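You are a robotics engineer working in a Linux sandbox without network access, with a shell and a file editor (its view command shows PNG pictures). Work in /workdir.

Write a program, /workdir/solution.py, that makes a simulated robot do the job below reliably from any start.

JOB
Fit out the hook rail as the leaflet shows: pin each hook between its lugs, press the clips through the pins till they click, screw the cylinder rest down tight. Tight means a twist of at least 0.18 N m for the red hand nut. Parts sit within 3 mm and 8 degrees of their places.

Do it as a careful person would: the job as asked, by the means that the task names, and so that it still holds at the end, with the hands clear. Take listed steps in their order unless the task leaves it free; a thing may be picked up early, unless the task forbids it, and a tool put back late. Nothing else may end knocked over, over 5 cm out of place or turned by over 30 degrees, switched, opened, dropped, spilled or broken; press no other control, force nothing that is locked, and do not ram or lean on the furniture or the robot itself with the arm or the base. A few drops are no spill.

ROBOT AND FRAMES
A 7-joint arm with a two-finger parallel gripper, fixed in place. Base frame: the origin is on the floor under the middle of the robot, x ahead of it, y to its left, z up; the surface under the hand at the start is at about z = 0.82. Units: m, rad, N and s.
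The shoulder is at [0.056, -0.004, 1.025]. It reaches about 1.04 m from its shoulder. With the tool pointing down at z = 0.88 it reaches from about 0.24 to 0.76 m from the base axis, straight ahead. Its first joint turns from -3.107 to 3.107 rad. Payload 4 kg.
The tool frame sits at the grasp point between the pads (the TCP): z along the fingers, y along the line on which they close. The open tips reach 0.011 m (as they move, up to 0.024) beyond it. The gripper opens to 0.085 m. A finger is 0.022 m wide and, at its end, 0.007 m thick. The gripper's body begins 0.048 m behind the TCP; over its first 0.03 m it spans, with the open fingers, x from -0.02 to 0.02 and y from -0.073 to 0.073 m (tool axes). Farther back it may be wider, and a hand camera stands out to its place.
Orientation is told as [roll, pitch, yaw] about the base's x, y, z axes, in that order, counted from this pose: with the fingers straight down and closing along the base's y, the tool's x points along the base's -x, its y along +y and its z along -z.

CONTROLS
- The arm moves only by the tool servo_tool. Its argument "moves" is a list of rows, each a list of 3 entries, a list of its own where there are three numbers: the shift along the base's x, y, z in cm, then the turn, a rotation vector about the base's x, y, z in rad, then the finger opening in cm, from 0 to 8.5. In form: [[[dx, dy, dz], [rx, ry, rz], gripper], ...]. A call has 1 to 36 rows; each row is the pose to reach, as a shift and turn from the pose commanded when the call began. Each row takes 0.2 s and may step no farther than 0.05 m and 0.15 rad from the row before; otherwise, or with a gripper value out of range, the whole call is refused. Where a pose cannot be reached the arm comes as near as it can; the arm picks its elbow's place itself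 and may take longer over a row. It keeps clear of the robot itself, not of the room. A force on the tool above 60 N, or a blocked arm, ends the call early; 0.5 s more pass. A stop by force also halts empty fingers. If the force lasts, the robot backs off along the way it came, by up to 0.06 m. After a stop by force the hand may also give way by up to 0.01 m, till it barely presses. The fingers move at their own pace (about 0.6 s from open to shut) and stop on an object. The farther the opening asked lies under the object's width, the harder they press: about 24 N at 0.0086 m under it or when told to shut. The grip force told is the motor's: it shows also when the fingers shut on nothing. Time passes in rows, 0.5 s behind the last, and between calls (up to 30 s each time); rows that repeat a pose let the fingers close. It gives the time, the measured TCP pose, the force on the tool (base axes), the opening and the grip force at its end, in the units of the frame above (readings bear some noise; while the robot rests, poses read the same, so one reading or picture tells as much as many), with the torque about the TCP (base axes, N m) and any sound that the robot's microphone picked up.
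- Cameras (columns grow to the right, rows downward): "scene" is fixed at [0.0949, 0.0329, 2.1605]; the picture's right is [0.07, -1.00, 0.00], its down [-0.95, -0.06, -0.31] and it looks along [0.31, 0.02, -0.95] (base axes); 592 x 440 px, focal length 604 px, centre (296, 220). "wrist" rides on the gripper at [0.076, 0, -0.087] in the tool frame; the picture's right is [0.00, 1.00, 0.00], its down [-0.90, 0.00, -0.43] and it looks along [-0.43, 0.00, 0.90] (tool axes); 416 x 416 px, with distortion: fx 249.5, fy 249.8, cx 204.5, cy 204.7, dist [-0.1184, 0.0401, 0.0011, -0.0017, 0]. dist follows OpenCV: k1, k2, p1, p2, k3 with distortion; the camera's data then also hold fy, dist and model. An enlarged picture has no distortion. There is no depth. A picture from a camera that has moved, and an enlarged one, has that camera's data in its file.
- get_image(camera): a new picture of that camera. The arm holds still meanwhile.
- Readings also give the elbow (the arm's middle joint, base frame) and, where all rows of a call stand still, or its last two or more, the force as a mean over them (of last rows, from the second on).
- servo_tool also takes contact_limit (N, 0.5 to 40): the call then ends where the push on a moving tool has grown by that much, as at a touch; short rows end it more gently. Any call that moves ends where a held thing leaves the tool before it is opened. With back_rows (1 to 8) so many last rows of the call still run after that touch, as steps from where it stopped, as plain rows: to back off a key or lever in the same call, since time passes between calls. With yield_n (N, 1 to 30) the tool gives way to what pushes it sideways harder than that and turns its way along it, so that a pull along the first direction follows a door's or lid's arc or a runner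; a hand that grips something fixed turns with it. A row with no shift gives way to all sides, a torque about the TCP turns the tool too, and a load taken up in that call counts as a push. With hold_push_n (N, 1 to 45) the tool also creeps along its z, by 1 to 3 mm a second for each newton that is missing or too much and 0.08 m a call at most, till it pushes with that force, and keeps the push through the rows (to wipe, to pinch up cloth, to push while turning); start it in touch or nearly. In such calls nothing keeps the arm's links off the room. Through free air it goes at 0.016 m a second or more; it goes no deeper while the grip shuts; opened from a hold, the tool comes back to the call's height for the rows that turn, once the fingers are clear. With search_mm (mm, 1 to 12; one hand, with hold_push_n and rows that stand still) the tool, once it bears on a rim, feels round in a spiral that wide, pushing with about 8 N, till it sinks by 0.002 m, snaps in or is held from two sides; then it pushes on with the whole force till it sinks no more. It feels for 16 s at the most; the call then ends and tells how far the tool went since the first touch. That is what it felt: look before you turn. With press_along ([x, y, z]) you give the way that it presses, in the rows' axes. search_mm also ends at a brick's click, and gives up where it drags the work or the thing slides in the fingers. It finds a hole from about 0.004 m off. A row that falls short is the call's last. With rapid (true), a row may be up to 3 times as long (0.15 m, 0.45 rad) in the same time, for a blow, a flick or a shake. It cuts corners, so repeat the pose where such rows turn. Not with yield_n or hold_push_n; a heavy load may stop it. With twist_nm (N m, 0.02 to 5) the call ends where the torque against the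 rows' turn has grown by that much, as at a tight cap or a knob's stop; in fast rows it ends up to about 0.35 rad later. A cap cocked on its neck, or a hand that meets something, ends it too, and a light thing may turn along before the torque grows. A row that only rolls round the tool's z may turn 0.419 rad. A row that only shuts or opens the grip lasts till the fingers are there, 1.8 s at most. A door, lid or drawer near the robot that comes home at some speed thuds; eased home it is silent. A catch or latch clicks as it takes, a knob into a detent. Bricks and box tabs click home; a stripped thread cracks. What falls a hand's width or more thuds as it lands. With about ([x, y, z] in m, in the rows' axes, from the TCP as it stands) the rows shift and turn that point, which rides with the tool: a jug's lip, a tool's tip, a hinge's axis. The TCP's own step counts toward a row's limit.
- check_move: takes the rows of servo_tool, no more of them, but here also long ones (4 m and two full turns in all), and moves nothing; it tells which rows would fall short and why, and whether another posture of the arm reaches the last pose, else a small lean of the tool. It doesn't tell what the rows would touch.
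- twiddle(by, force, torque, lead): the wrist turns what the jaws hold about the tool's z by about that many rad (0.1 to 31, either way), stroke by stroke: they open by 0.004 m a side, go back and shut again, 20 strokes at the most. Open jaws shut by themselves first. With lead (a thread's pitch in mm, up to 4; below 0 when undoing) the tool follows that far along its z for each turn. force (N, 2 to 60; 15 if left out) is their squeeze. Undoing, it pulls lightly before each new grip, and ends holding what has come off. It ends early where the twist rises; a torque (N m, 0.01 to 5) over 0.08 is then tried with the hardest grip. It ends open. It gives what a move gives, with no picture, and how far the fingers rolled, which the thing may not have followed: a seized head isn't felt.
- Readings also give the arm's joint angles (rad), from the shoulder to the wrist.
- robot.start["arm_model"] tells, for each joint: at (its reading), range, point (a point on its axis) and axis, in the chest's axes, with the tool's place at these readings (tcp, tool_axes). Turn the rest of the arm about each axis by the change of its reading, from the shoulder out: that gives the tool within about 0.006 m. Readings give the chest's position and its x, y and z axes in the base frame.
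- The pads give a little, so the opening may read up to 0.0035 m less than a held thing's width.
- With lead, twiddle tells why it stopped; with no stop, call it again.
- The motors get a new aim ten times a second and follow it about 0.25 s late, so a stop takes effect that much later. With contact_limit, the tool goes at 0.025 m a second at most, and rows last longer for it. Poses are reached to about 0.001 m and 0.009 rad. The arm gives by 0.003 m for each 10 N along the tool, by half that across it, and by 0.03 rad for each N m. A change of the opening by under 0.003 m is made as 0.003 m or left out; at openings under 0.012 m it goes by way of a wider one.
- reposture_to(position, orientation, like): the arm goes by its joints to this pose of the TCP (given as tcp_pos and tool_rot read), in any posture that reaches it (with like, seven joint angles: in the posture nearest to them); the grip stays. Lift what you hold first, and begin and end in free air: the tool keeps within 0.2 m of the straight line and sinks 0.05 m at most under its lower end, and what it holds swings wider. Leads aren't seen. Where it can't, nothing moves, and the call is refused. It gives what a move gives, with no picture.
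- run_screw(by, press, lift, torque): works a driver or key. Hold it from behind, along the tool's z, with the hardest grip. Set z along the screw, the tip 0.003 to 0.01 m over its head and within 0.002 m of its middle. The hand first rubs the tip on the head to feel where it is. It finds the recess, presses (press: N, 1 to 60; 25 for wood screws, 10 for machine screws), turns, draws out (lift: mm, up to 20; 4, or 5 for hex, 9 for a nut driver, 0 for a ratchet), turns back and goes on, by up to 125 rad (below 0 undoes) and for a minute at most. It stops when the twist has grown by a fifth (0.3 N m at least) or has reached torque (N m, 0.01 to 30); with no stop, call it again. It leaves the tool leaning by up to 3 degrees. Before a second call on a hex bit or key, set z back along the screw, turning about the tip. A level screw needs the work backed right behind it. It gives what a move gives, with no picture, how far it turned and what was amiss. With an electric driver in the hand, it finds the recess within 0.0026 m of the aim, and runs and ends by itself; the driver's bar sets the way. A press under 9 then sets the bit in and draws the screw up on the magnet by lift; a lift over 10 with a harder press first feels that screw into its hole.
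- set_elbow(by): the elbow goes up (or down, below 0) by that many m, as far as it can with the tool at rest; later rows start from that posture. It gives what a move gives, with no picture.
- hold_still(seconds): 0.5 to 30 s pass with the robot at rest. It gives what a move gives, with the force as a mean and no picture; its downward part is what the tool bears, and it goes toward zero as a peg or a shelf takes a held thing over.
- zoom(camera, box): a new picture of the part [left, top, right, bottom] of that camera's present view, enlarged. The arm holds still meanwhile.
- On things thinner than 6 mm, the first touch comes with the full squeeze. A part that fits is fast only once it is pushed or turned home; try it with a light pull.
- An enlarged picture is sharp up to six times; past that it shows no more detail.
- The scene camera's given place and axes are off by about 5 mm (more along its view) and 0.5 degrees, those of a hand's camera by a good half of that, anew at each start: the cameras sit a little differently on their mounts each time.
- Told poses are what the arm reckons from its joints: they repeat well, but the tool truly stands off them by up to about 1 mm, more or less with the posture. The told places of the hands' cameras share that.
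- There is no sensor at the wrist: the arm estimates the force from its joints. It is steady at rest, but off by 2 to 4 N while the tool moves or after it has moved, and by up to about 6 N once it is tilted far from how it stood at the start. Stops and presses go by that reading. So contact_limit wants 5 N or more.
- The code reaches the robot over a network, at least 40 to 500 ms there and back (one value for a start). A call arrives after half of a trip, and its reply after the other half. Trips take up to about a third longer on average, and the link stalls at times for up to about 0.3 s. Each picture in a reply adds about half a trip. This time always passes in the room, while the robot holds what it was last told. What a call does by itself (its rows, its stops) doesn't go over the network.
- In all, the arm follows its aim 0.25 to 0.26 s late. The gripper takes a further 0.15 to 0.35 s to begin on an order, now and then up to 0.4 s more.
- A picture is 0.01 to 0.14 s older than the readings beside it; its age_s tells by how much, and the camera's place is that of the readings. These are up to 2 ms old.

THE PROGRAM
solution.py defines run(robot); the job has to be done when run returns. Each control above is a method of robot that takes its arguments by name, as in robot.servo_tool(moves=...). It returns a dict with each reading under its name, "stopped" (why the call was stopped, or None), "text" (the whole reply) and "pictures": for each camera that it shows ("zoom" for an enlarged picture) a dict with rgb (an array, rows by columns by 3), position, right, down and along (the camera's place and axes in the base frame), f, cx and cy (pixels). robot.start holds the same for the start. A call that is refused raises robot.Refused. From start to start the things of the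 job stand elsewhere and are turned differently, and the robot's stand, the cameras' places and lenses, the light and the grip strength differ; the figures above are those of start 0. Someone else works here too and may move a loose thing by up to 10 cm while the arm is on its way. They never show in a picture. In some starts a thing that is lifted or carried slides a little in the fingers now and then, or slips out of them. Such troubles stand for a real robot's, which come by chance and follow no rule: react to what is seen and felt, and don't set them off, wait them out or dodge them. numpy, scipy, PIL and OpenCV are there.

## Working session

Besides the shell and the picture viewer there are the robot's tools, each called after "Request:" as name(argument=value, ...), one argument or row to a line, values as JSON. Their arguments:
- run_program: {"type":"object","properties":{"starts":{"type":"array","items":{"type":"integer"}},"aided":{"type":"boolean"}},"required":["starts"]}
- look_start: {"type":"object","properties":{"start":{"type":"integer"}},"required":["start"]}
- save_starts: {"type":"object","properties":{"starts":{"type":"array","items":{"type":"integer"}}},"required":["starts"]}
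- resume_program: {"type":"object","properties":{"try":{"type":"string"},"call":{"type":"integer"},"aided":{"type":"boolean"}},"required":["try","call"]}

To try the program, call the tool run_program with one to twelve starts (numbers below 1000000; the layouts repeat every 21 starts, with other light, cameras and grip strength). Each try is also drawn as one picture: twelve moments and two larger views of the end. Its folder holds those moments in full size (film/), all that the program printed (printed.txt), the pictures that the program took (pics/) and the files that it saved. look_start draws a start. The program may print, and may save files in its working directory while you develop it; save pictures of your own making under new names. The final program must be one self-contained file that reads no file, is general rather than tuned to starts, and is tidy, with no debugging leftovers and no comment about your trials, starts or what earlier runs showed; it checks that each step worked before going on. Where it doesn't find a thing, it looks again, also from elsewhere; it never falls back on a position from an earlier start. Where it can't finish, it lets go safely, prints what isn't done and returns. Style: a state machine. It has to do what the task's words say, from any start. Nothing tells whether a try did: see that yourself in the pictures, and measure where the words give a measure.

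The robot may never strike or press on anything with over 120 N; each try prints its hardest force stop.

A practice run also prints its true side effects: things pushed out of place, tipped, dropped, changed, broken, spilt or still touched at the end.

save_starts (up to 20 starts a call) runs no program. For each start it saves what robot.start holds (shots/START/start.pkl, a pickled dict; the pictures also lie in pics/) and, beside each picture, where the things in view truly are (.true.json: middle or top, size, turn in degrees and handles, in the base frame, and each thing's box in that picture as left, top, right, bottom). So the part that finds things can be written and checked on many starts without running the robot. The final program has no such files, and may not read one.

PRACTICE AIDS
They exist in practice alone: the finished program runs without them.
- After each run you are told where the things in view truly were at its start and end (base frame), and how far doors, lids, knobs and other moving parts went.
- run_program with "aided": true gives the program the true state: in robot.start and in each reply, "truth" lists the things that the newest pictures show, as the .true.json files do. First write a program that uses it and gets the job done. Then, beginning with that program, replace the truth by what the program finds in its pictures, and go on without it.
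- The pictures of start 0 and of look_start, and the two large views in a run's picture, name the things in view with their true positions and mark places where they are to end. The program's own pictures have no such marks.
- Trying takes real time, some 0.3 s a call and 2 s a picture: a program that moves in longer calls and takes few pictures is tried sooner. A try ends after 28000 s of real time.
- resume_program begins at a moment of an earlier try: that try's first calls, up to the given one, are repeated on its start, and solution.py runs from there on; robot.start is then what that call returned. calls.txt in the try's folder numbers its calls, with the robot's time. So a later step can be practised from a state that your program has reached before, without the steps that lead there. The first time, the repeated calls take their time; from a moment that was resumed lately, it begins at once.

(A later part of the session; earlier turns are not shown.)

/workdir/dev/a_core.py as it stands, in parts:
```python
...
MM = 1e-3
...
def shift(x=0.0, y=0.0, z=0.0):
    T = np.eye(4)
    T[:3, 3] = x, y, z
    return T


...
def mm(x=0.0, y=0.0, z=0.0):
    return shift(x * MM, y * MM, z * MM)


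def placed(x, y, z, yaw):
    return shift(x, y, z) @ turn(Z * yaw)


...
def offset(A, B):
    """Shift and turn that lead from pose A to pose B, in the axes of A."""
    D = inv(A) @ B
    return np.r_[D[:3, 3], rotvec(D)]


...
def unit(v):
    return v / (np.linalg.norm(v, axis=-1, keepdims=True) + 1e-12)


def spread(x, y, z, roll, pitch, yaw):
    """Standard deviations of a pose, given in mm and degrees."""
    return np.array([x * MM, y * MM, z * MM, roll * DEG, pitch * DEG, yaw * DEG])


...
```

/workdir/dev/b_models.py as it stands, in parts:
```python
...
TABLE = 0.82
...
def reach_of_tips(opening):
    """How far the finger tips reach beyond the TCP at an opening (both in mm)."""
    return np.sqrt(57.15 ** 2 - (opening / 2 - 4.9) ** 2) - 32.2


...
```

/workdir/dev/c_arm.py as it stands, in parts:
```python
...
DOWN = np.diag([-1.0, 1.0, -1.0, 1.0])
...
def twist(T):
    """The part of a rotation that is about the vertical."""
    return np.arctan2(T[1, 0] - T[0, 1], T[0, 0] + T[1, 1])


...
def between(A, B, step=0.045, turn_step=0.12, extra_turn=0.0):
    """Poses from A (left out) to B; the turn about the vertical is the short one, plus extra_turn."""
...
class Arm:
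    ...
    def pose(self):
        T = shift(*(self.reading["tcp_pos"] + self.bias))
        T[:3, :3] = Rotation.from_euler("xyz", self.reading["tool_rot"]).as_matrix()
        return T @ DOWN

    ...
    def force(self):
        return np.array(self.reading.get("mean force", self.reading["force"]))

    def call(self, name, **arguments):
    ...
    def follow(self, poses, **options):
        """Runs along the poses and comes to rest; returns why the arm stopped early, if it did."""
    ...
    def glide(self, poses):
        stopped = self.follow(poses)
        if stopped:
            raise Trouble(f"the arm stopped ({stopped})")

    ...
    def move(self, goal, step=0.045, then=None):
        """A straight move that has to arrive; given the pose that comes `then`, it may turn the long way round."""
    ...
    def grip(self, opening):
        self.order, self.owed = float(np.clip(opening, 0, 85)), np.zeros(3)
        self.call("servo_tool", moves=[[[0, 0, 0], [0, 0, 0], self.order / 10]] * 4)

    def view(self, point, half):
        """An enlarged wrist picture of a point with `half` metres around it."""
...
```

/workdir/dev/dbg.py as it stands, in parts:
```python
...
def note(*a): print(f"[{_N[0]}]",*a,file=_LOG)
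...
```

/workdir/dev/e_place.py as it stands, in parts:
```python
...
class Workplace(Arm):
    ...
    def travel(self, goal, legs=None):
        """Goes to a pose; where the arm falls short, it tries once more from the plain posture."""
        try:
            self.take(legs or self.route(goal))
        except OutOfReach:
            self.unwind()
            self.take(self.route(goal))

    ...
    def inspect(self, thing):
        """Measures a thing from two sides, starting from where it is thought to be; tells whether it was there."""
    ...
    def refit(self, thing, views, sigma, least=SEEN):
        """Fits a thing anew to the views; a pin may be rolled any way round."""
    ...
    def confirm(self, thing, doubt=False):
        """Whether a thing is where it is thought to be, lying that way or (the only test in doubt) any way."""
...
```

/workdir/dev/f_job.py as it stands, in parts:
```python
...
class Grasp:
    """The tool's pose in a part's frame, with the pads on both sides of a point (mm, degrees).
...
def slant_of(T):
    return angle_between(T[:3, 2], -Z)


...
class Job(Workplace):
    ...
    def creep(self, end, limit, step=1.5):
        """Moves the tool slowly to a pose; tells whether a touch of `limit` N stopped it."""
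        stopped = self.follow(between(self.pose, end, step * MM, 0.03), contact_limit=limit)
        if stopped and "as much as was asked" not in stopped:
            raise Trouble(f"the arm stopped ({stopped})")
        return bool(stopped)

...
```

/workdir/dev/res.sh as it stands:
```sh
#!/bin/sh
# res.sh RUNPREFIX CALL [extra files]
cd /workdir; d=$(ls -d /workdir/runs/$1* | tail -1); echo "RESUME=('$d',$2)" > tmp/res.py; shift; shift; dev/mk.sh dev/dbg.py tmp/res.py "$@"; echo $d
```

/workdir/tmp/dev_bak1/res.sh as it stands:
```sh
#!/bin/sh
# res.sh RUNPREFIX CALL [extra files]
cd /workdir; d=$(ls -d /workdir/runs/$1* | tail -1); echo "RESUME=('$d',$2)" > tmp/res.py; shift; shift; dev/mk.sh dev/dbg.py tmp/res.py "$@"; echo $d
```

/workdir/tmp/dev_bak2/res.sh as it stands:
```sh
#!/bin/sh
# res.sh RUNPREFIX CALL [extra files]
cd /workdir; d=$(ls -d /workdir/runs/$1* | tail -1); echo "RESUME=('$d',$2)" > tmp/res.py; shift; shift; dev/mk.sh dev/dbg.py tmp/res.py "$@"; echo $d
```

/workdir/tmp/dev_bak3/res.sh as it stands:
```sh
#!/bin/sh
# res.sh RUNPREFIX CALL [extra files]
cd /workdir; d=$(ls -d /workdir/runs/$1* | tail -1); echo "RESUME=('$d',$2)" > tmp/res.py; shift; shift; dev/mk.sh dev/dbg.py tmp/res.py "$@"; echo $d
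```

```bash
cd /workdir; cat tmp/x.py; cat dev/dbg.py; cat dev/drop.py; cat runs/035_start8/printed.txt | tail -60
```

```text
CAP=420
def EXPERIMENT(j):
    p=j.part; j.inspect(p)
    loop, legs, ends = ((0, 9.45, 37.8), 21.3,0), ((0, 3.9, 3), 10.2,0), ((0, 6, 24), 48.2,90)
    plan=[(loop,d,u) for _ in range(2) for d,u in ((0,3.5),(2,3.5),(4,3.5),(0,1.2),(2,1.2),(4,1.2))]+[(s,d,2) for s in (legs,ends) for d in (0,2,4)]
    for (pt,w,roll),deep,under in plan:
        gs=[Grasp(pt,w,0,spin,roll*(-1 if spin else 1),lean,0,-0.8) for spin in (0,180) for lean in (90,-90)]
        g=min([g for g in gs if slant_of(p.pose@g.tool)<.3],key=lambda g:np.linalg.norm(offset(j.pose,p.pose@g.tool)[3:]))
        def level():
            T=p.pose@g.tool; return placed(*T[:3,3],twist(T@DOWN))@DOWN
        j.gap=w+12; j.order=j.gap; j.move(level()@mm(z=-40))
        if not j.refit(p,[j.view(p.centre,0.04)],spread(.3,5,5,10,.3,.3)):
            j.grip(85)
            if not j.confirm(p): note('lost'); return
            j.grip(j.gap); j.travel(level()@mm(z=-40))
        T=level(); j.order=w+5; j.move(mm(z=3)@T); f0=j.force
        hit=j.creep(mm(z=-5)@T,5,0.7); z0=j.pose[2,3]; f1=j.force[2]-f0[2]
        if deep: j.glide([mm(z=-deep)@j.pose])
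        f2=j.force[2]-f0[2]; z1=j.pose[2,3]
        j.grip(w-under); w1=j.opening; f3=j.force[2]-f0[2]; z2=j.pose[2,3]; ff=j.reading['finger_force']; w2=0
        if ff>5:
            j.follow(between(j.pose,mm(z=10)@j.pose,3*MM)); j.call('hold_still',seconds=6); w2=j.opening; ff=(ff,j.reading['finger_force'])
            j.follow(between(j.pose,mm(z=-9.5+deep)@j.pose,3*MM))
        note('EXP',w,'deep',deep,'under',under,'touch',hit,'z',(np.array([z0,z1,z2])-reach_of_tips(w)*MM-TABLE)/MM,'F',np.array([f1,f2,f3]),'w',round(w1,1),round(w2,1),ff)
        j.grip(j.gap)

# ======== dev only
import time,pickle,sys,os,warnings
warnings.filterwarnings("ignore",message="Gimbal")
np.set_printoptions(precision=2,suppress=True,linewidth=200); U=spread(1,1,1,1,1,1)
import signal
CAP=300
_T0=time.time()
def _alarm(*a): raise SystemError('watchdog alarm')
try: signal.signal(signal.SIGALRM,_alarm); signal.alarm(3300)
except Exception as e: print('no alarm',e)
_LOG=open('log.txt','w',buffering=1); _N=[0]; _ARM=[None,None]; _FITS=[]; _VIEWS=[]; _HUNTS=[]
def note(*a): print(f"[{_N[0]}]",*a,file=_LOG)
def fmt(T): return np.r_[T[:3,3]*1000,Rotation.from_matrix(T[:3,:3]).as_euler('xyz',degrees=True)].round(2)
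_NAMES={id(v.model):k for k,v in list(globals().items()) if isinstance(v,Shape)}; _NAMES[id(OPEN_PADS)]='PADS'
_fi=Fit.__init__
def _f(self,views,model,guess,prior,*a,**k):
    _fi(self,views,model,guess,prior,*a,**k); n=_NAMES.get(id(model)); _FITS.append(([v.n for v in views],n,guess,self.pose,self.quality))
    if sys._getframe(1).f_code.co_name not in ('see_hold','explain','best_attitude','<listcomp>','<genexpr>','spot','gone','tell_hooks_apart','measure_rail') and (not a or len(a)<3):
        note('  fit',n,[v.n for v in views],round(self.quality,2),self.count,'d',offset(guess,self.pose)/U)
Fit.__init__=_f
_vw=Arm.view
def _v(self,*a):
    _N[0]+=1; v=_vw(self,*a); v.n=_N[0]; v.opening=self.opening; _VIEWS.append({k:x for k,x in v.__dict__.items() if k not in('tone','occluders','explained')}); _ARM[0]=self; return v
Arm.view=_v
_cl=Arm.call
def _c(self,name,**k):
    if time.time()-_T0>1500 or _N[0]>(RESUME[1]+CAP if 'RESUME' in globals() else 1200): raise SystemError('watchdog')
    _N[0]+=1; q0=np.array(self.reading['joint angles']); s=_cl(self,name,**k); r=self.reading
    if name=='set_elbow': return s
    if s and 'out of reach' in s: note('  joints',q0,'->',np.array(r['joint angles']),'model',self.kinematics.joints(self.pose))
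    ex={q:r[q] for q in r if q not in ('t','tcp_pos','tool_rot','force','torque','opening','finger_force','joint angles','elbow','chest position','chest axes','text','pictures','stopped','truth','mean force') and 'joints allow' not in q and 'stopped in' not in q}
    if s or ex or name=='twiddle' or np.linalg.norm(self.force)>5: note('  call',name,{q:x for q,x in k.items() if q!='moves'},'stop:',s and s.replace('the force on the tool changed by as much as was asked','touch').replace('stopped in ',''),ex,'F',self.force,'M',np.array(r['torque']),'w',round(self.opening,1))
    return s
Arm.call=_c
_tv=Workplace.travel
def _t(self,goal,legs=None):
    _tv(self,goal,legs); q=np.array(self.reading['joint angles']); e=self.kinematics.joints(goal)
    if abs(q[2])>1.3: note('  swivel q',q,'model',e)
Workplace.travel=_t
def dump():
    pickle.dump(dict(views=_VIEWS,fits=_FITS,hunts=_HUNTS),open('data.pkl','wb'))

_SN={}
def _snap(j,name):
    th=[j.rail,j.leaflet,*j.loose]
    _SN.setdefault(_N[0],pickle.dumps(dict(state=name,things=[(t.pose,t.last_seen,t.fitted) for t in th],fast=[s.fast for s in j.steps],step=j.steps.index(j.step) if j.step else None,held=j.held is not None,
       reading={k:j.reading[k] for k in ('tcp_pos','tool_rot','opening','joint angles')},grasp=j.grasp and j.grasp.__dict__,goal=j.goal and j.goal.__dict__,attempts=[s.attempts for s in j.steps],rest={k:getattr(j,k) for k in 'owed bias mount order hold back gap daring straight_on setbacks surveyed'.split()})))
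    pickle.dump(_SN,open('snaps.pkl','wb'))
def _wrap(name):
    f=getattr(Job,name)
    def g(self,*a,**k):
        t=time.time(); p=self.step.part if self.step else None
        note('==',name,p.name if p else '','t',round(self.reading['t'])); _snap(self,name)
        try: r=f(self,*a,**k)
        except Trouble as e: note('!! TROUBLE',e); raise
        if name=='judge': note('  seat miss',offset(self.seat(self.step).pose,p.pose)/U if np.linalg.norm(offset(self.seat(self.step).pose,p.pose)[:3])<.05 else fmt(p.pose),'fitted',p.fitted)
        if name=='survey': pickle.dump([(P,{k:x for k,x in v.__dict__.items() if k!='occluders'},list(d.values())) for P,v,d in self.album],open('album.pkl','wb'))
        if name=='judge' and 'RESUME' in globals() and p.fitted and p is _ARM[1]: return None
        if name=='survey': note('  mount',offset(np.eye(4),self.mount)/U,'rail',fmt(self.rail.pose),'missing',[t.name for t in self.loose if t.pose is None])
        return r
    g.__name__=name; setattr(Job,name,g)
for _n in 'survey find check judge pick drag carry push_on set_down press tighten recover put_aside look_back finish'.split(): _wrap(_n)
_bg=Job.best_grasp
def _b(self,pose,goals,*a,**k):
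    t=time.time(); r=_bg(self,pose,goals,*a,**k)
    if r and not a: note('  grasp',r[0].args,'gap',round(r[1]),'slant',round(slant_of(self.part.pose@r[0].tool)/DEG),round(time.time()-t,1),'s')
    return r
Job.best_grasp=_b
_gi=Grasp.__init__
def _g(self,*a,**k): _gi(self,*a,**k); self.args=[np.round(x,1).tolist() for x in a]+list(k.items())
Grasp.__init__=_g
_cr=Job.creep
def _c2(self,end,*a):
    r=_cr(self,end,*a)
    if self.held and self.goal and sys._getframe(1).f_code.co_name=='slide_in': note('  part vs goal',offset(self.goal.pose,self.pose@self.hold)/U)
    return r
Job.creep=_c2
_sh=Job.see_hold
def _s(self):
    h=self.hold; v=_sh(self); c=shift(*apply(h,self.grasp.point)); note('  hold change (tool axes)',offset(c,self.hold@inv(h)@c)/U,'w',round(self.opening,1),'grip',self.reading['finger_force'],'q',round(max(f[4] for f in _FITS[-80:] if f[0]==_FITS[-1][0]),2)); return v
Job.see_hold=_s
_ba=Workplace.best_attitude
def _ba2(self,thing,views,point):
    t=time.time(); n=len(_FITS); r=_ba(self,thing,views,point); _HUNTS.append(dict(thing=thing.name,views=[v.n for v in views],point=point,poses=[t.pose for t in [self.rail,self.leaflet,*self.loose]],result=r))
    note('  discern',thing.name,[v.n for v in views],(point*1000).round(),'q',sorted([round(f[4],2) for f in _FITS[-8:]])[::-1][:4],None if r is None else fmt(r),round(time.time()-t,1),'s'); return r
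Workplace.best_attitude=_ba2
_ne=new_edges
def new_edges(view,earlier,hidden,size):
    r=_ne(view,earlier,hidden,size); _HUNTS.append(dict(view=view.n,earlier=earlier.n,hidden=hidden,size=size)); note('  changes',view.n,'vs',earlier.n,[(round(l*1000),p.tolist()) for l,p in r]); return r
for _n in ('feel_round','unwind'):
    def _w(self,*a,_f=getattr(Job,_n),_n=_n): note('  >>',_n,np.array(self.reading['joint angles']) if _n=='unwind' else ''); return _f(self,*a)
    setattr(Job,_n,_w)
_cg=Job.choose_goal
def _cg2(self,e):
    o=self.goal; r=_cg(self,e)
    if r and not self.goal.final: note('  goal cost',self.goal.cost)
    return r
Job.choose_goal=_cg2
_run=run
def run(robot):
    try:
        if 'RESUME' in globals():
            import json; robot.start['pictures']['wrist']=dict(json.load(open(RESUME[0]+'/pics/000_wrist.json')),rgb=cv2.imread(RESUME[0]+'/pics/000_wrist.png'))
            d=pickle.loads(pickle.load(open(RESUME[0]+'/snaps.pkl','rb'))[RESUME[1]]); j=Job(robot); j.__dict__.update(d['rest']); _N[0]=RESUME[1]
            for t,(t.pose,t.last_seen,t.fitted) in zip([j.rail,j.leaflet,*j.loose],d['things']): pass
            for s,s.fast in zip(j.steps,d['fast']): pass
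            j.step=j.steps[d['step']] if d['step'] is not None else None; j.held=j.part if d['held'] else None
            for k,C in (('grasp',Grasp),('goal',Goal)):
                if d[k]: o=C.__new__(C); o.__dict__.update(d[k]); setattr(j,k,o)
            if j.step and j.part.pose is not None: j.goals=j.list_goals()
            _ARM[1]=j.step and j.part
            if os.path.exists(RESUME[0]+'/album.pkl'):
                for P,vd,ps in pickle.load(open(RESUME[0]+'/album.pkl','rb')):
                    v=View.__new__(View); v.__dict__.update(vd); v.occluders=[]; j.album.append((P,v,dict(zip(j.loose,ps))))
            if d['grasp']: j.grasp.__dict__.setdefault('pinch',False)
            first=[getattr(j,d['state'])]; real=j.survey; j.survey=lambda: first.pop() if first else real
            if 'EXPERIMENT' in globals(): EXPERIMENT(j)
            else: j.run()
        else: _run(robot)
    finally:
        import resource; note('peak MB',resource.getrusage(resource.RUSAGE_SELF).ru_maxrss//1024,'cpu',round(time.process_time())); dump()

# ======== dev only: every part is dropped once on its way
_RNG=[None]; _DONE=set(); _COUNT=[None]
_cl2=Arm.call
def _c3(self,name,**k):
    if _RNG[0] is None: _RNG[0]=np.random.default_rng(int(abs(self.reading['tcp_pos'][0])*1e5)+SEED)
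    held=getattr(self,'held',None)
    if name=='servo_tool' and held is not None and held.name not in _DONE and any(w in held.name for w in WHICH):
        callers=[sys._getframe(i).f_code.co_name for i in range(1,7)]
        if 'travel' in callers or 'creep' in callers and 'pick' in callers:
            if _COUNT[0] is None: _COUNT[0]=int(_RNG[0].integers(5,45))
            rows=k['moves']; n=_COUNT[0]
            last='travel' in callers and np.linalg.norm((self.pose@self.hold)[:3,3]+np.array(rows[-1][0])/100-self.goal.before(self.goal.run)[:3,3])<0.015
            if n<len(rows) or last:
                n=min(n,len(rows)-1); w=self.opening/10+0.7
                k['moves']=rows[:n]+[[r[0],r[1],w] for r in (rows[n:]+rows[-1:]*5)[:5]]
                _DONE.add(held.name); _COUNT[0]=None
                _cl2(self,name,**k); note('  DROPPED',held.name,'at',fmt(self.pose)[:3],self.reading.get('heard'))
                _cl2(self,'servo_tool',moves=[[[0,0,0],[0,0,0],0]]*4); self.owed=np.zeros(3)
                return 'the held thing left the tool'
            _COUNT[0]-=len(rows)
    return _cl2(self,name,**k)
Arm.call=_c3
# go on with the next step when one is given up
_fin=Job.finish
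def _fin2(self):
    if self.step and not self.part.fitted:
        note('  GIVEN UP',self.part.name); print('given up',self.part.name); k=self.steps.index(self.step)
        for s in self.steps[k:3 if k<3 else 6 if k<6 else 8]:
            s.part.fitted=True
        return self.choose
    return _fin(self)
Job.finish=_fin2
_lo=Workplace.locate
def _lo2(self,thing,doubt):
    st=self.stations; self.stations=lambda: sorted(st(),key=lambda s:np.linalg.norm(s-(thing.last_seen if thing.last_seen is not None else s)))[:3] if thing.name in _DONE else st()
    try: return _lo(self,thing,doubt)
    finally: del self.stations
Workplace.locate=_lo2
_rec=Job.recover
def _rec2(self):
    r=_rec(self)
    return self.finish if self.setbacks>2 and not self.held else r
Job.recover=_rec2
Traceback (most recent call last):
  File "solution.py", line 2194, in run
    if 'EXPERIMENT' in globals(): EXPERIMENT(j)
                                  ~~~~~~~~~~^^^
  File "solution.py", line 2215, in EXPERIMENT
    T=level(); j.order=w+5; j.move(mm(z=3)@T); f0=j.force
                            ~~~~~~^^^^^^^^^^^
  File "solution.py", line 659, in move
    raise OutOfReach("the arm fell short")
<run_path>.OutOfReach: the arm fell short
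```

View /workdir/start0/pics/000_scene.png

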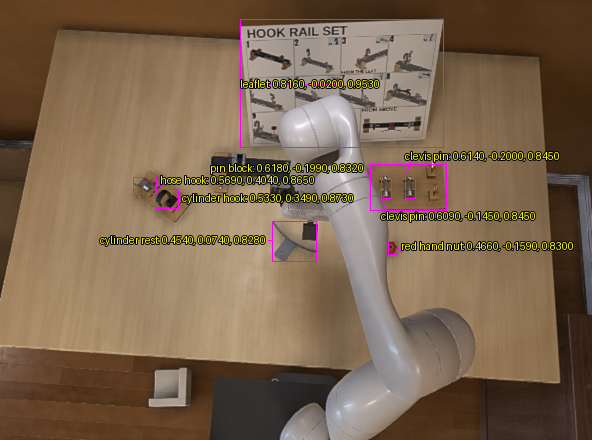

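```bash
cd /workdir; grep -a "EXP" runs/035_start8/log.txt; grep -a "call" runs/035_start8/log.txt | head -40; grep -a "hold change" runs/031_start1/log.txt | head -30
```

```text
[505] EXP 21.3 deep 0 under 3.5 touch True z [-0.97 -0.97 -0.57] F [1.23 1.23 1.62] w 21.2 21.2 (18.2, 18.1)
[512] EXP 21.3 deep 2 under 3.5 touch True z [-0.76 -0.76  1.74] F [1.47 5.21 9.25] w 17.3 0 1.8
[523] EXP 21.3 deep 4 under 3.5 touch True z [-1.21 -1.21 -1.01] F [ 1.67 10.05 10.39] w 21.2 21.2 (19.3, 19.3)
[529] EXP 21.3 deep 0 under 1.2 touch True z [-1.04 -1.04 -0.84] F [1.17 1.17 2.68] w 24.4 0 3.1
[536] EXP 21.3 deep 2 under 1.2 touch True z [-0.97 -1.07 -0.67] F [0.44 4.43 5.36] w 21.2 0 3.4
[546] EXP 21.3 deep 4 under 1.2 touch True z [-0.81 -0.91 -0.51] F [ 1.36 10.08  9.91] w 21.2 21.2 (31.1, 30.5)
[552] EXP 21.3 deep 0 under 3.5 touch True z [-1.01 -1.01  1.69] F [1.86 1.86 3.17] w 17.7 0 0.0
[562] EXP 21.3 deep 2 under 3.5 touch True z [-1.2 -1.2  1.5] F [6.3  4.2  7.07] w 16.3 17.7 (5.4, 0.2)
[572] EXP 21.3 deep 4 under 3.5 touch True z [-1.24 -1.24 -0.94] F [1.12 9.49 9.68] w 21.2 17.3 (19.2, 0.0)
[579] EXP 21.3 deep 0 under 1.2 touch True z [-0.86 -0.86  1.84] F [1.62 1.62 3.84] w 19.6 0 0.1
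[589] EXP 21.3 deep 2 under 1.2 touch True z [-0.88 -0.88 -0.58] F [1.82 5.28 5.95] w 21.2 21.2 (30.8, 30.3)
[596] EXP 21.3 deep 4 under 1.2 touch True z [-0.76 -0.86 -0.56] F [ 0.52  9.68 10.43] w 21.2 0 5.0
[603] EXP 10.2 deep 0 under 2 touch True z [-0.61 -0.61  1.19] F [1.58 1.58 3.59] w 0.0 0 1.1
[501]   call servo_tool {'contact_limit': 5} stop: row 12: touch {} F [1.2 0.5 0.9] M [-0.05  0.13  0.15] w 26.5
[510]   call servo_tool {'contact_limit': 5} stop: row 12: touch {} F [1.5 0.3 1. ] M [-0.12  0.19  0.15] w 26.5
[512]   call servo_tool {} stop: None {} F [-0.06  1.38  8.78] M [-0.12  0.09  0.05] w 17.3
[518]   call servo_tool {'contact_limit': 5} stop: row 12: touch {} F [1.1 0.2 0.8] M [-0.06  0.07  0.18] w 26.9
[519]   call servo_tool {} stop: None {} F [-0.52  1.31  9.18] M [0.02 0.12 0.18] w 26.9
[520]   call servo_tool {} stop: None {} F [-0.14  1.36  9.52] M [0.14 0.02 0.1 ] w 21.2
[528]   call servo_tool {'contact_limit': 5} stop: row 12: touch {} F [ 2.1 -0.1  1. ] M [-0.07  0.33  0.18] w 26.5
[529]   call servo_tool {} stop: row 4: the held thing left the tool {} F [ 1.44 -0.51  2.51] M [-0.1   0.19  0.1 ] w 24.4
[534]   call servo_tool {'contact_limit': 5} stop: row 11: touch {} F [1.4 0.1 0.1] M [0.09 0.14 0.14] w 26.9
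[536]   call servo_tool {} stop: None {} F [-0.29  0.63  5.02] M [0.18 0.27 0.05] w 21.2
[541]   call servo_tool {'contact_limit': 5} stop: row 13: touch {} F [0.8 0.2 1. ] M [-0.14  0.13  0.1 ] w 26.0
[542]   call servo_tool {} stop: None {} F [-0.85  1.44  9.72] M [-0.06  0.19  0.1 ] w 26.0
[543]   call servo_tool {} stop: None {} F [0.11 1.22 9.55] M [0.06 0.23 0.16] w 21.2
[551]   call servo_tool {'contact_limit': 5} stop: row 13: touch {} F [ 1.1 -0.8  1.4] M [0.17 0.19 0.09] w 26.0
[552]   call servo_tool {} stop: row 3: the held thing left the tool {} F [ 1.13 -0.02  2.71] M [-0.04  0.17  0.14] w 17.7
[557]   call servo_tool {'contact_limit': 5} stop: row 13: touch {} F [0.01 0.86 6.6 ] M [-0.06  0.31  0.08] w 26.9
[559]   call servo_tool {} stop: None {} F [ 1.22 -0.37  7.37] M [-0.01  0.22  0.02] w 16.3
[560]   call servo_tool {} stop: row 5: the held thing left the tool {} F [0.6 0.2 1.1] M [-0.02  0.02  0.06] w 17.7
[562]   call servo_tool {} stop: None {} F [-1.07  1.33  5.62] M [-0.2   0.16  0.14] w 17.9
[567]   call servo_tool {'contact_limit': 5} stop: row 12: touch {} F [1.7 0.  0. ] M [0.04 0.21 0.2 ] w 26.9
[568]   call servo_tool {} stop: None {} F [0.21 1.09 8.37] M [0.14 0.29 0.19] w 27.1
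[569]   call servo_tool {} stop: None {} F [1.25 0.17 8.56] M [0.05 0.24 0.  ] w 21.2
[570]   call servo_tool {} stop: row 4: the held thing left the tool {} F [ 1.  -0.7 -0.4] M [0.02 0.12 0.14] w 16.8
[572]   call servo_tool {} stop: None {} F [-0.28  0.71  8.69] M [0.04 0.29 0.02] w 17.7
[578]   call servo_tool {'contact_limit': 5} stop: row 12: touch {} F [0.8 0.1 1.3] M [ 0.06 -0.02  0.08] w 26.5
[579]   call servo_tool {} stop: row 4: the held thing left the tool {} F [0.19 1.   3.52] M [ 0.01  0.03 -0.02] w 19.6
[584]   call servo_tool {'contact_limit': 5} stop: row 12: touch {} F [0.8 0.9 0.9] M [-0.04  0.09  0.18] w 26.9
[586]   call servo_tool {} stop: None {} F [-0.39  1.16  5.03] M [ 0.06 -0.04  0.07] w 21.2
[594]   call servo_tool {'contact_limit': 5} stop: row 12: touch {} F [ 0.5 -0.6  0.1] M [0.06 0.11 0.13] w 26.0
[595]   call servo_tool {} stop: None {} F [-0.58  0.7   9.26] M [0.24 0.25 0.03] w 26.5
[596]   call servo_tool {} stop: None {} F [-0.93  1.19 10.01] M [0.22 0.12 0.12] w 21.2
[602]   call servo_tool {'contact_limit': 5} stop: row 12: touch {} F [-0.3  0.7  0.9] M [-0.1  -0.02  0.16] w 15.2
[630]   call servo_tool {} stop: None {} F [-6.8   5.59 35.9 ] M [0.35 0.44 0.07] w 14.0
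[68]   hold change (tool axes) [-0.05  0.09  0.49  0.01  0.1  -0.38] w 12.0 grip 42.1 q 0.82
[71]   hold change (tool axes) [-0.24 -0.25  0.26 -0.31  0.17  0.13] w 12.0 grip 42.2 q 0.84
[104]   hold change (tool axes) [-1.03  0.55  0.53  0.13  0.38  0.76] w 22.1 grip 41.5 q 0.7
[110]   hold change (tool axes) [-0.57  0.07 -0.63  1.67  5.94 -0.85] w 21.6 grip 41.6 q 0.8
[112]   hold change (tool axes) [-0.13  0.01  0.19  0.5  -0.02 -0.13] w 21.6 grip 41.5 q 0.8
[143]   hold change (tool axes) [-0.02  0.21  0.12  0.45 -0.11 -0.62] w 21.1 grip 41.7 q 0.68
[147]   hold change (tool axes) [-0.54 -0.15  0.53 -0.22  0.35  0.34] w 21.1 grip 42.1 q 0.75
[181]   hold change (tool axes) [-0.25 -0.28  0.1   0.22  0.24  0.03] w 12.0 grip 41.7 q 0.85
[184]   hold change (tool axes) [-0.09 -0.04 -0.03 -0.02  0.23  0.13] w 12.0 grip 42.4 q 0.83
[334]   hold change (tool axes) [ 0.03 -0.23  0.65 -0.21 -0.45  1.08] w 9.6 grip 41.4 q 0.61
[374]   hold change (tool axes) [ 0.04  0.12  0.23  1.28 -0.94  0.03] w 9.6 grip 41.9 q 0.7
[378]   hold change (tool axes) [-0.27  0.09  0.37 -0.34 -0.81  0.18] w 9.6 grip 42.3 q 0.7
[405]   hold change (tool axes) [-0.28  0.26  0.22  0.13 -0.27  0.39] w 9.6 grip 41.8 q 0.74
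[409]   hold change (tool axes) [-0.18  0.03  0.45 -0.11  0.2   0.02] w 9.6 grip 41.7 q 0.68
[429]   hold change (tool axes) [-0.15 -0.38  0.23 -0.12 -0.67  0.27] w 10.0 grip 41.8 q 0.68
[466]   hold change (tool axes) [-0.94  0.22  0.6  -0.34 -0.19  0.46] w 21.6 grip 42.2 q 0.81
[473]   hold change (tool axes) [ 0.09 -0.03 -0.1  -0.11 -0.11 -0.12] w 21.6 grip 41.5 q 0.8
[501]   hold change (tool axes) [-0.29  0.21 -0.14  0.73 -0.02 -0.48] w 20.8 grip 41.9 q 0.7
[508]   hold change (tool axes) [-0.66  0.07 -1.19 13.36 -0.   -2.29] w 20.4 grip 41.8 q 0.76
[510]   hold change (tool axes) [-0.16  0.02  0.17  0.01  0.41 -0.3 ] w 20.4 grip 41.8 q 0.81
[546]   hold change (tool axes) [ 0.28  0.03 -0.13  0.13  0.09  0.08] w 3.6 grip 37.8 q 0.85
[551]   hold change (tool axes) [-0.   -0.03 -0.17 -0.39 -0.19  0.01] w 3.6 grip 38.3 q 0.82
[581]   hold change (tool axes) [-0.8   0.26  0.34 -0.1   0.21  0.2 ] w 30.0 grip 41.8 q 0.75
[587]   hold change (tool axes) [ 0.09  0.02 -0.11 -0.1  -0.55 -0.04] w 30.0 grip 41.9 q 0.76
[607]   hold change (tool axes) [ 0.   -0.08  0.52  0.42  0.05  0.05] w 26.0 grip 41.9 q 0.72
[613]   hold change (tool axes) [ 0.08  0.06 -0.05 -0.4   0.32 -0.4 ] w 26.0 grip 42.0 q 0.75
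```

```bash
cd /workdir; cat tmp/lg.sh; cat tmp/show.py; for r in runs/031_start*; do echo $r; grep -a "left the tool\|held thing\|TROUBLE" $r/log.txt | cut -c1-200 | head -8; done
```

```text
#!/bin/sh
# lg.sh RUN FROM TO [width]
d=$(ls -d /workdir/runs/$1 | tail -1); head -3000 $d/log.txt | grep -v "${V:-  fit \|== judge\|== check\|== set_down\|== carry\|== pick\|== recover}" | awk -F'[][]' -v a=$2 -v b=$3 '$2>=a && $2<=b' | sed 's/  */ /g; s/(tool axes) //; s/call servo_tool //; s/contact_limit/cl/; s/stop: None {} //; s/np.float64//g; s/ M \[[^]]*\]//' | cut -c1-${4:-130}
# usage: show.py nc scale run n1 n2- ... run n...   (suffix '-' = no overlay)
exec(open('/workdir/dev/tools.py').read())
ims=[]
for a in sys.argv[3:]:
    if '_' in a:
        D=pickle.load(open(f'/workdir/runs/{a}/data.pkl','rb')); V={v['n']:v for v in D['views']}; continue
    n=min(V,key=lambda k:abs(k-int(a.rstrip('-')))); fs=[f for f in D['fits'] if n in f[0] and f[1] not in (None,'PADS')]
    fs=[f for f in fs if f[0]==fs[-1][0] and f[1]==fs[-1][1]] if a[-1]!='-' else []
    fs=[max(fs,key=lambda f:f[4])] if len(fs)>=16 else fs[-1:]
    ims.append(draw(revive(V[n]),[(globals()[f[1]].model,f[3]) for f in fs],float(sys.argv[2]),f'{n} '+' '.join(f'{f[1]} {f[4]:.2f}' for f in fs),gap=5))
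sheet(ims,int(sys.argv[1]))
runs/031_start1
[335]   call servo_tool {} stop: row 4: the held thing left the tool {} F [ 0.9 -0.4 -2.2] M [-0.03  0.11  0.17] w 0.0
[335] !! TROUBLE the arm stopped (stopped in row 4: the held thing left the tool)
[431]   call servo_tool {} stop: row 10: the held thing left the tool {'heard': 'thud'} F [ 0.2 -0.7 -2.7] M [0.04 0.01 0.09] w 0.0
[431] !! TROUBLE the arm stopped (stopped in row 10: the held thing left the tool)
runs/031_start2
[218]   call servo_tool {} stop: row 6: the held thing left the tool {} F [-0.1 -1.7  1.5] M [-0.11  0.15  0.08] w 0.0
[218] !! TROUBLE the arm stopped (stopped in row 6: the held thing left the tool)
[257]   call servo_tool {} stop: row 4: the held thing left the tool {} F [-1.02 -1.18  3.39] M [-0.46  0.15 -0.29] w 0.0
[257] !! TROUBLE the arm stopped (stopped in row 4: the held thing left the tool)
[283] !! TROUBLE there is no way to take the left clip
[289] !! TROUBLE there is no way to take the left clip
[306] !! TROUBLE there is no way to take the left clip
[312] !! TROUBLE there is no way to take the left clip
runs/031_start3
[147]   call servo_tool {} stop: row 8: the held thing left the tool {} F [-1.9 -1.4  1.1] M [ 0.14 -0.4   0.12] w 0.0
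[147] !! TROUBLE the arm stopped (stopped in row 8: the held thing left the tool)
[332] !! TROUBLE the left clip keeps shifting in the fingers
[396] !! TROUBLE there is no way to set the left clip down as it is held
[397] !! TROUBLE there is no way to set the left clip down as it is held
[398] !! TROUBLE there is no way to set the left clip down as it is held
[399] !! TROUBLE there is no way to set the left clip down as it is held
[400] !! TROUBLE there is no way to set the left clip down as it is held
runs/031_start5
[125] !! TROUBLE the left pin stuck 31 mm before its seat
[225] !! TROUBLE the hose hook stuck 26 mm before its seat
[263]   call servo_tool {} stop: row 10: the held thing left the tool {} F [4.  1.5 2.3] M [-0.34  0.31  0.27] w 0.0
[263] !! TROUBLE the arm stopped (stopped in row 10: the held thing left the tool)
[335]   call servo_tool {'contact_limit': 15} stop: row 5: the held thing left the tool {} F [0.6 1.  2.7] M [-0.25  0.18 -0.29] w 0.0
[335] !! TROUBLE the arm stopped (stopped in row 5: the held thing left the tool)
runs/031_start8
[188]   call servo_tool {} stop: row 4: the held thing left the tool {} F [1.1 0.1 1.4] M [-0.16  0.12  0.03] w 0.0
[188] !! TROUBLE the arm stopped (stopped in row 4: the held thing left the tool)
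[442]   call servo_tool {} stop: row 9: the held thing left the tool {'heard': 'thud'} F [0.7 0.9 0.3] M [-0.2   0.09  0.06] w 0.0
[442] !! TROUBLE the arm stopped (stopped in row 9: the held thing left the tool)
[499] !! TROUBLE the fingers did not close on the right clip as they should
[544] !! TROUBLE the fingers did not close on the right clip as they should
[609] !! TROUBLE the fingers did not close on the right clip as they should
[631] !! TROUBLE the fingers did not close on the right clip as they should
```

```bash
cd /workdir; cat > tmp/x.py <<'E'
CAP=520
loop, legs, ends = ((0, 9.45, 37.8), 21.3,0), ((0, 3.9, 3), 10.2,0), ((0, 6, 24), 48.2,90)
PLAN=[(loop,d,g,u) for _ in range(4) for d,g,u in ((5,5,3.5),(8,5,3.5),(8,5,21),(11,5,3.5),(5,3,1.5),(8,3,1.5),(8,5,8))]
def EXPERIMENT(j):
    p=j.part; j.inspect(p); home=p.pose
    for (pt,w,roll),deep,gap,under in PLAN:
      try:
        gs=[Grasp(pt,w,0,spin,roll*(-1 if spin else 1),lean,0,-0.8) for spin in (0,180) for lean in (90,-90)]
        g=min([g for g in gs if slant_of(p.pose@g.tool)<.3],key=lambda g:np.linalg.norm(offset(j.pose,p.pose@g.tool)[3:]))
        def level():
            T=p.pose@g.tool; return placed(*T[:3,3],twist(T@DOWN))@DOWN
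        j.gap=w+12; j.order=j.gap; j.move(level()@mm(z=-40))
        if not j.refit(p,[j.view(p.centre,0.045)],spread(.3,7,7,14,.3,.3),0.5):
            j.grip(85)
            if not j.confirm(p): note('lost'); return
            if abs(p.pose[2,0])<.9: note('not flat'); return
            j.grip(j.gap); j.travel(level()@mm(z=-40))
        T=level(); j.order=w+gap; j.move(mm(z=3)@T); f0=j.force
        hit=j.creep(mm(z=-5)@T,5,0.7); z0=j.pose[2,3]; f1=j.force[2]-f0[2]
        if deep: j.glide([mm(z=-deep)@j.pose])
        f2=j.force[2]-f0[2]; z1=j.pose[2,3]; w0=j.opening
        j.grip(w-under); w1=j.opening; f3=j.force[2]-f0[2]; z2=j.pose[2,3]; ff=j.reading['finger_force']; w2=0; s=''
        if w1>w-1 and z2-z1<1.2*MM:
            P=j.pose; up=mm(z=14+deep)@P; side=shift(*(unit(home[:3,3]-p.pose[:3,3]+1e-4*X)*(1,1,0)*0.03))@up
            s=j.follow(between(P,up,3*MM)+[side,up,side,up]+[up]*20)
            if not s: s=j.call('hold_still',seconds=5)
            w2=j.opening; ff=(ff,j.reading['finger_force'])
            if not s: j.follow(between(j.pose,mm(z=1)@P,3*MM))
        note('EXP',w,'deep',deep,'gap',gap,'under',under,'z',(np.array([z0,z1,z2])-reach_of_tips(w)*MM-TABLE)/MM,'F',np.array([f1,f2,f3]),'w',round(w0,1),round(w1,1),round(w2,1),ff,s and s[10:18])
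        j.grip(j.gap)
      except Trouble as e: note('EXP trouble',e); j.grip(j.gap); j.follow([mm(z=30)@j.pose])
E
dev/res.sh 031_start8 493 tmp/x.py
```

```text
/workdir/runs/031_start8
```

Request:
resume_program(
  try="031_start8",
  call=493,
  aided=true,
)

```text
start 8: the program ran to its end; ended at 1525 s after 252 calls; force stops 0; side effects: none; picture: runs/036_start8/film.png
truly, at the start (base frame, m): cylinder hook middle [0.652, 0.019, 0.873], turned -134.0 degrees; clevis pin middle [0.471, -0.434, 0.827], turned -96.0 degrees; hose hook middle [0.699, 0.066, 0.865], turned -134.0 degrees; clevis pin middle [0.35, -0.432, 0.845], turned -82.0 degrees; cylinder rest middle [0.585, -0.116, 0.828], turned -145.0 degrees; red hand nut middle [0.502, -0.174, 0.83], turned 78.0 degrees; hook block middle [0.681, 0.037, 0.829], turned -134.0 degrees
truly, at the end (base frame, m): cylinder hook middle [0.711, -0.16, 0.931], turned -135.0 degrees; clevis pin middle [0.715, -0.169, 0.901], turned -134.0 degrees; hose hook middle [0.565, -0.309, 0.923], turned -135.0 degrees; clevis pin middle [0.572, -0.311, 0.901], turned 46.0 degrees; cylinder rest middle [0.585, -0.116, 0.828], turned -145.0 degrees; hitch clip middle [0.369, -0.254, 0.821], turned 52.0 degrees; red hand nut middle [0.502, -0.174, 0.83], turned 78.0 degrees; pin block middle [0.35, -0.436, 0.832], turned -171.0 degrees; hook block middle [0.681, 0.037, 0.829], turned -134.0 degrees
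```

```bash
cd /workdir; grep -a "EXP\|lost\|not flat" runs/036_start8/log.txt | sed 's/  */ /g'
```

```text
[506] EXP 21.3 deep 5 gap 5 under 3.5 z [-0.85 -0.95 -0.75] F [ 1.24 11.14 11.62] w 26.9 21.2 21.2 (17.9, 18.6) None
[516] EXP 21.3 deep 8 gap 5 under 3.5 z [-1.06 -1.26 -0.86] F [ 1.13 18.52 19.47] w 26.9 21.2 21.2 (18.3, 18.3) None
[524] EXP 21.3 deep 8 gap 5 under 21 z [-1.01 -1.21 -1.01] F [ 1.17 18.3 18.06] w 27.1 21.2 2.8 (30.4, 2.8) row 6: 
[534] EXP 21.3 deep 11 gap 5 under 3.5 z [-0.89 -1.09 -0.69] F [ 1.55 24.92 25.57] w 26.9 21.2 21.2 (20.4, 18.6) None
[544] EXP 21.3 deep 5 gap 3 under 1.5 z [-0.65 -0.75 -0.55] F [ 3.24 13.79 13.66] w 24.4 21.2 21.2 (17.6, 17.4) None
[552] EXP 21.3 deep 8 gap 3 under 1.5 z [-0.95 -1.15 -0.95] F [ 0.84 18.03 17.93] w 24.8 21.2 20.0 (17.7, 0.0) row 5: 
[560] EXP 21.3 deep 8 gap 5 under 8 z [-0.89 -0.99 -0.59] F [ 0.24 17.26 18.01] w 26.5 21.2 12.9 (23.8, 0.1) row 5: 
[568] EXP 21.3 deep 5 gap 5 under 3.5 z [-1.26 -1.26 -0.46] F [ 1.7 12.37 13.1 ] w 26.9 21.2 14.7 (17.2, 0.1) row 4: 
[578] EXP 21.3 deep 8 gap 5 under 3.5 z [-0.69 -0.89 -0.49] F [ 1.81 19.26 18.71] w 26.9 21.2 21.2 (19.2, 18.2) None
[588] EXP 21.3 deep 8 gap 5 under 21 z [-0.86 -1.06 -0.66] F [ 1.45 18.51 18.32] w 26.9 21.2 21.2 (30.0, 30.0) None
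[596] EXP 21.3 deep 11 gap 5 under 3.5 z [-0.95 -1.25 -0.75] F [ 2.06 24.95 25.97] w 26.9 21.2 14.7 (18.8, 0.1) row 7: 
[606] EXP 21.3 deep 5 gap 3 under 1.5 z [-0.88 -0.98 -0.78] F [ 1.43 11.78 12.12] w 25.3 21.2 21.2 (17.4, 16.5) None
[614] EXP 21.3 deep 8 gap 3 under 1.5 z [-0.87 -0.97 -0.77] F [ 1.57 18.64 19.47] w 24.8 21.2 15.2 (17.2, 0.0) row 6: 
[622] EXP 21.3 deep 8 gap 5 under 8 z [-0.94 -1.24 -1.04] F [ 2.81 18.72 19.83] w 26.9 21.2 12.9 (22.8, 0.0) row 5: 
[630] EXP 21.3 deep 5 gap 5 under 3.5 z [-1.09 -1.19 -0.69] F [ 0.53 10.87 11.31] w 26.5 21.2 17.9 (17.6, 0.0) row 5: 
[638] EXP 21.3 deep 8 gap 5 under 3.5 z [-0.89 -0.99 -0.69] F [ 1.33 18.24 18.7 ] w 26.5 21.2 14.5 (18.6, 0.0) row 5: 
[646] EXP 21.3 deep 8 gap 5 under 21 z [-0.83 -1.03 -0.63] F [ 1.59 18.51 18.92] w 27.1 21.2 0.0 (29.8, 2.5) row 6: 
[656] EXP 21.3 deep 11 gap 5 under 3.5 z [-0.63 -0.63 -0.53] F [ 1.69 24.99 24.38] w 26.9 21.2 21.2 (18.4, 18.4) None
[664] EXP 21.3 deep 5 gap 3 under 1.5 z [-0.98 -1.08 -0.88] F [ 2.17 12.53 12.39] w 24.8 21.2 15.2 (17.4, 0.1) row 4: 
[672] EXP 21.3 deep 8 gap 3 under 1.5 z [-0.79 -0.89 -0.69] F [ 2.08 18.47 18.77] w 24.8 21.2 9.9 (17.3, 0.0) row 5: 
[682] EXP 21.3 deep 8 gap 5 under 8 z [-1.22 -1.32 -1.02] F [ 1.64 17.8 18.96] w 26.9 21.2 21.2 (24.8, 24.4) None
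[692] EXP 21.3 deep 5 gap 5 under 3.5 z [-1.14 -1.14 -0.74] F [ 2.34 12.88 12.05] w 26.5 21.2 21.2 (19.3, 18.6) None
[702] EXP 21.3 deep 8 gap 5 under 3.5 z [-1.08 -0.88 -0.78] F [ 1.3 18.22 18.8 ] w 22.3 21.2 21.2 (19.2, 19.1) None
[712] EXP 21.3 deep 8 gap 5 under 21 z [-1. -1.7 -0.5] F [ 0.88 17.34 18.99] w 30.8 21.2 21.2 (32.2, 32.2) None
[720] EXP 21.3 deep 11 gap 5 under 3.5 z [-0.97 -1.17 -0.57] F [ 0.6 23.62 25.66] w 27.1 21.2 14.5 (18.9, 0.0) row 6: 
[728] EXP 21.3 deep 5 gap 3 under 1.5 z [-1.1 -1.2 -1. ] F [ 1.71 11.69 12.06] w 24.8 21.2 19.1 (16.9, 0.2) row 5: 
[736] EXP 21.3 deep 8 gap 3 under 1.5 z [-1.38 -1.48 -1.28] F [ 0.32 16.95 18.06] w 24.8 21.2 20.0 (17.3, 0.0) row 6: 
[744] EXP 21.3 deep 8 gap 5 under 8 z [-0.95 -1.25 -0.75] F [ 2.38 18.76 19.24] w 27.1 21.2 12.9 (23.7, 0.1) row 13:
```

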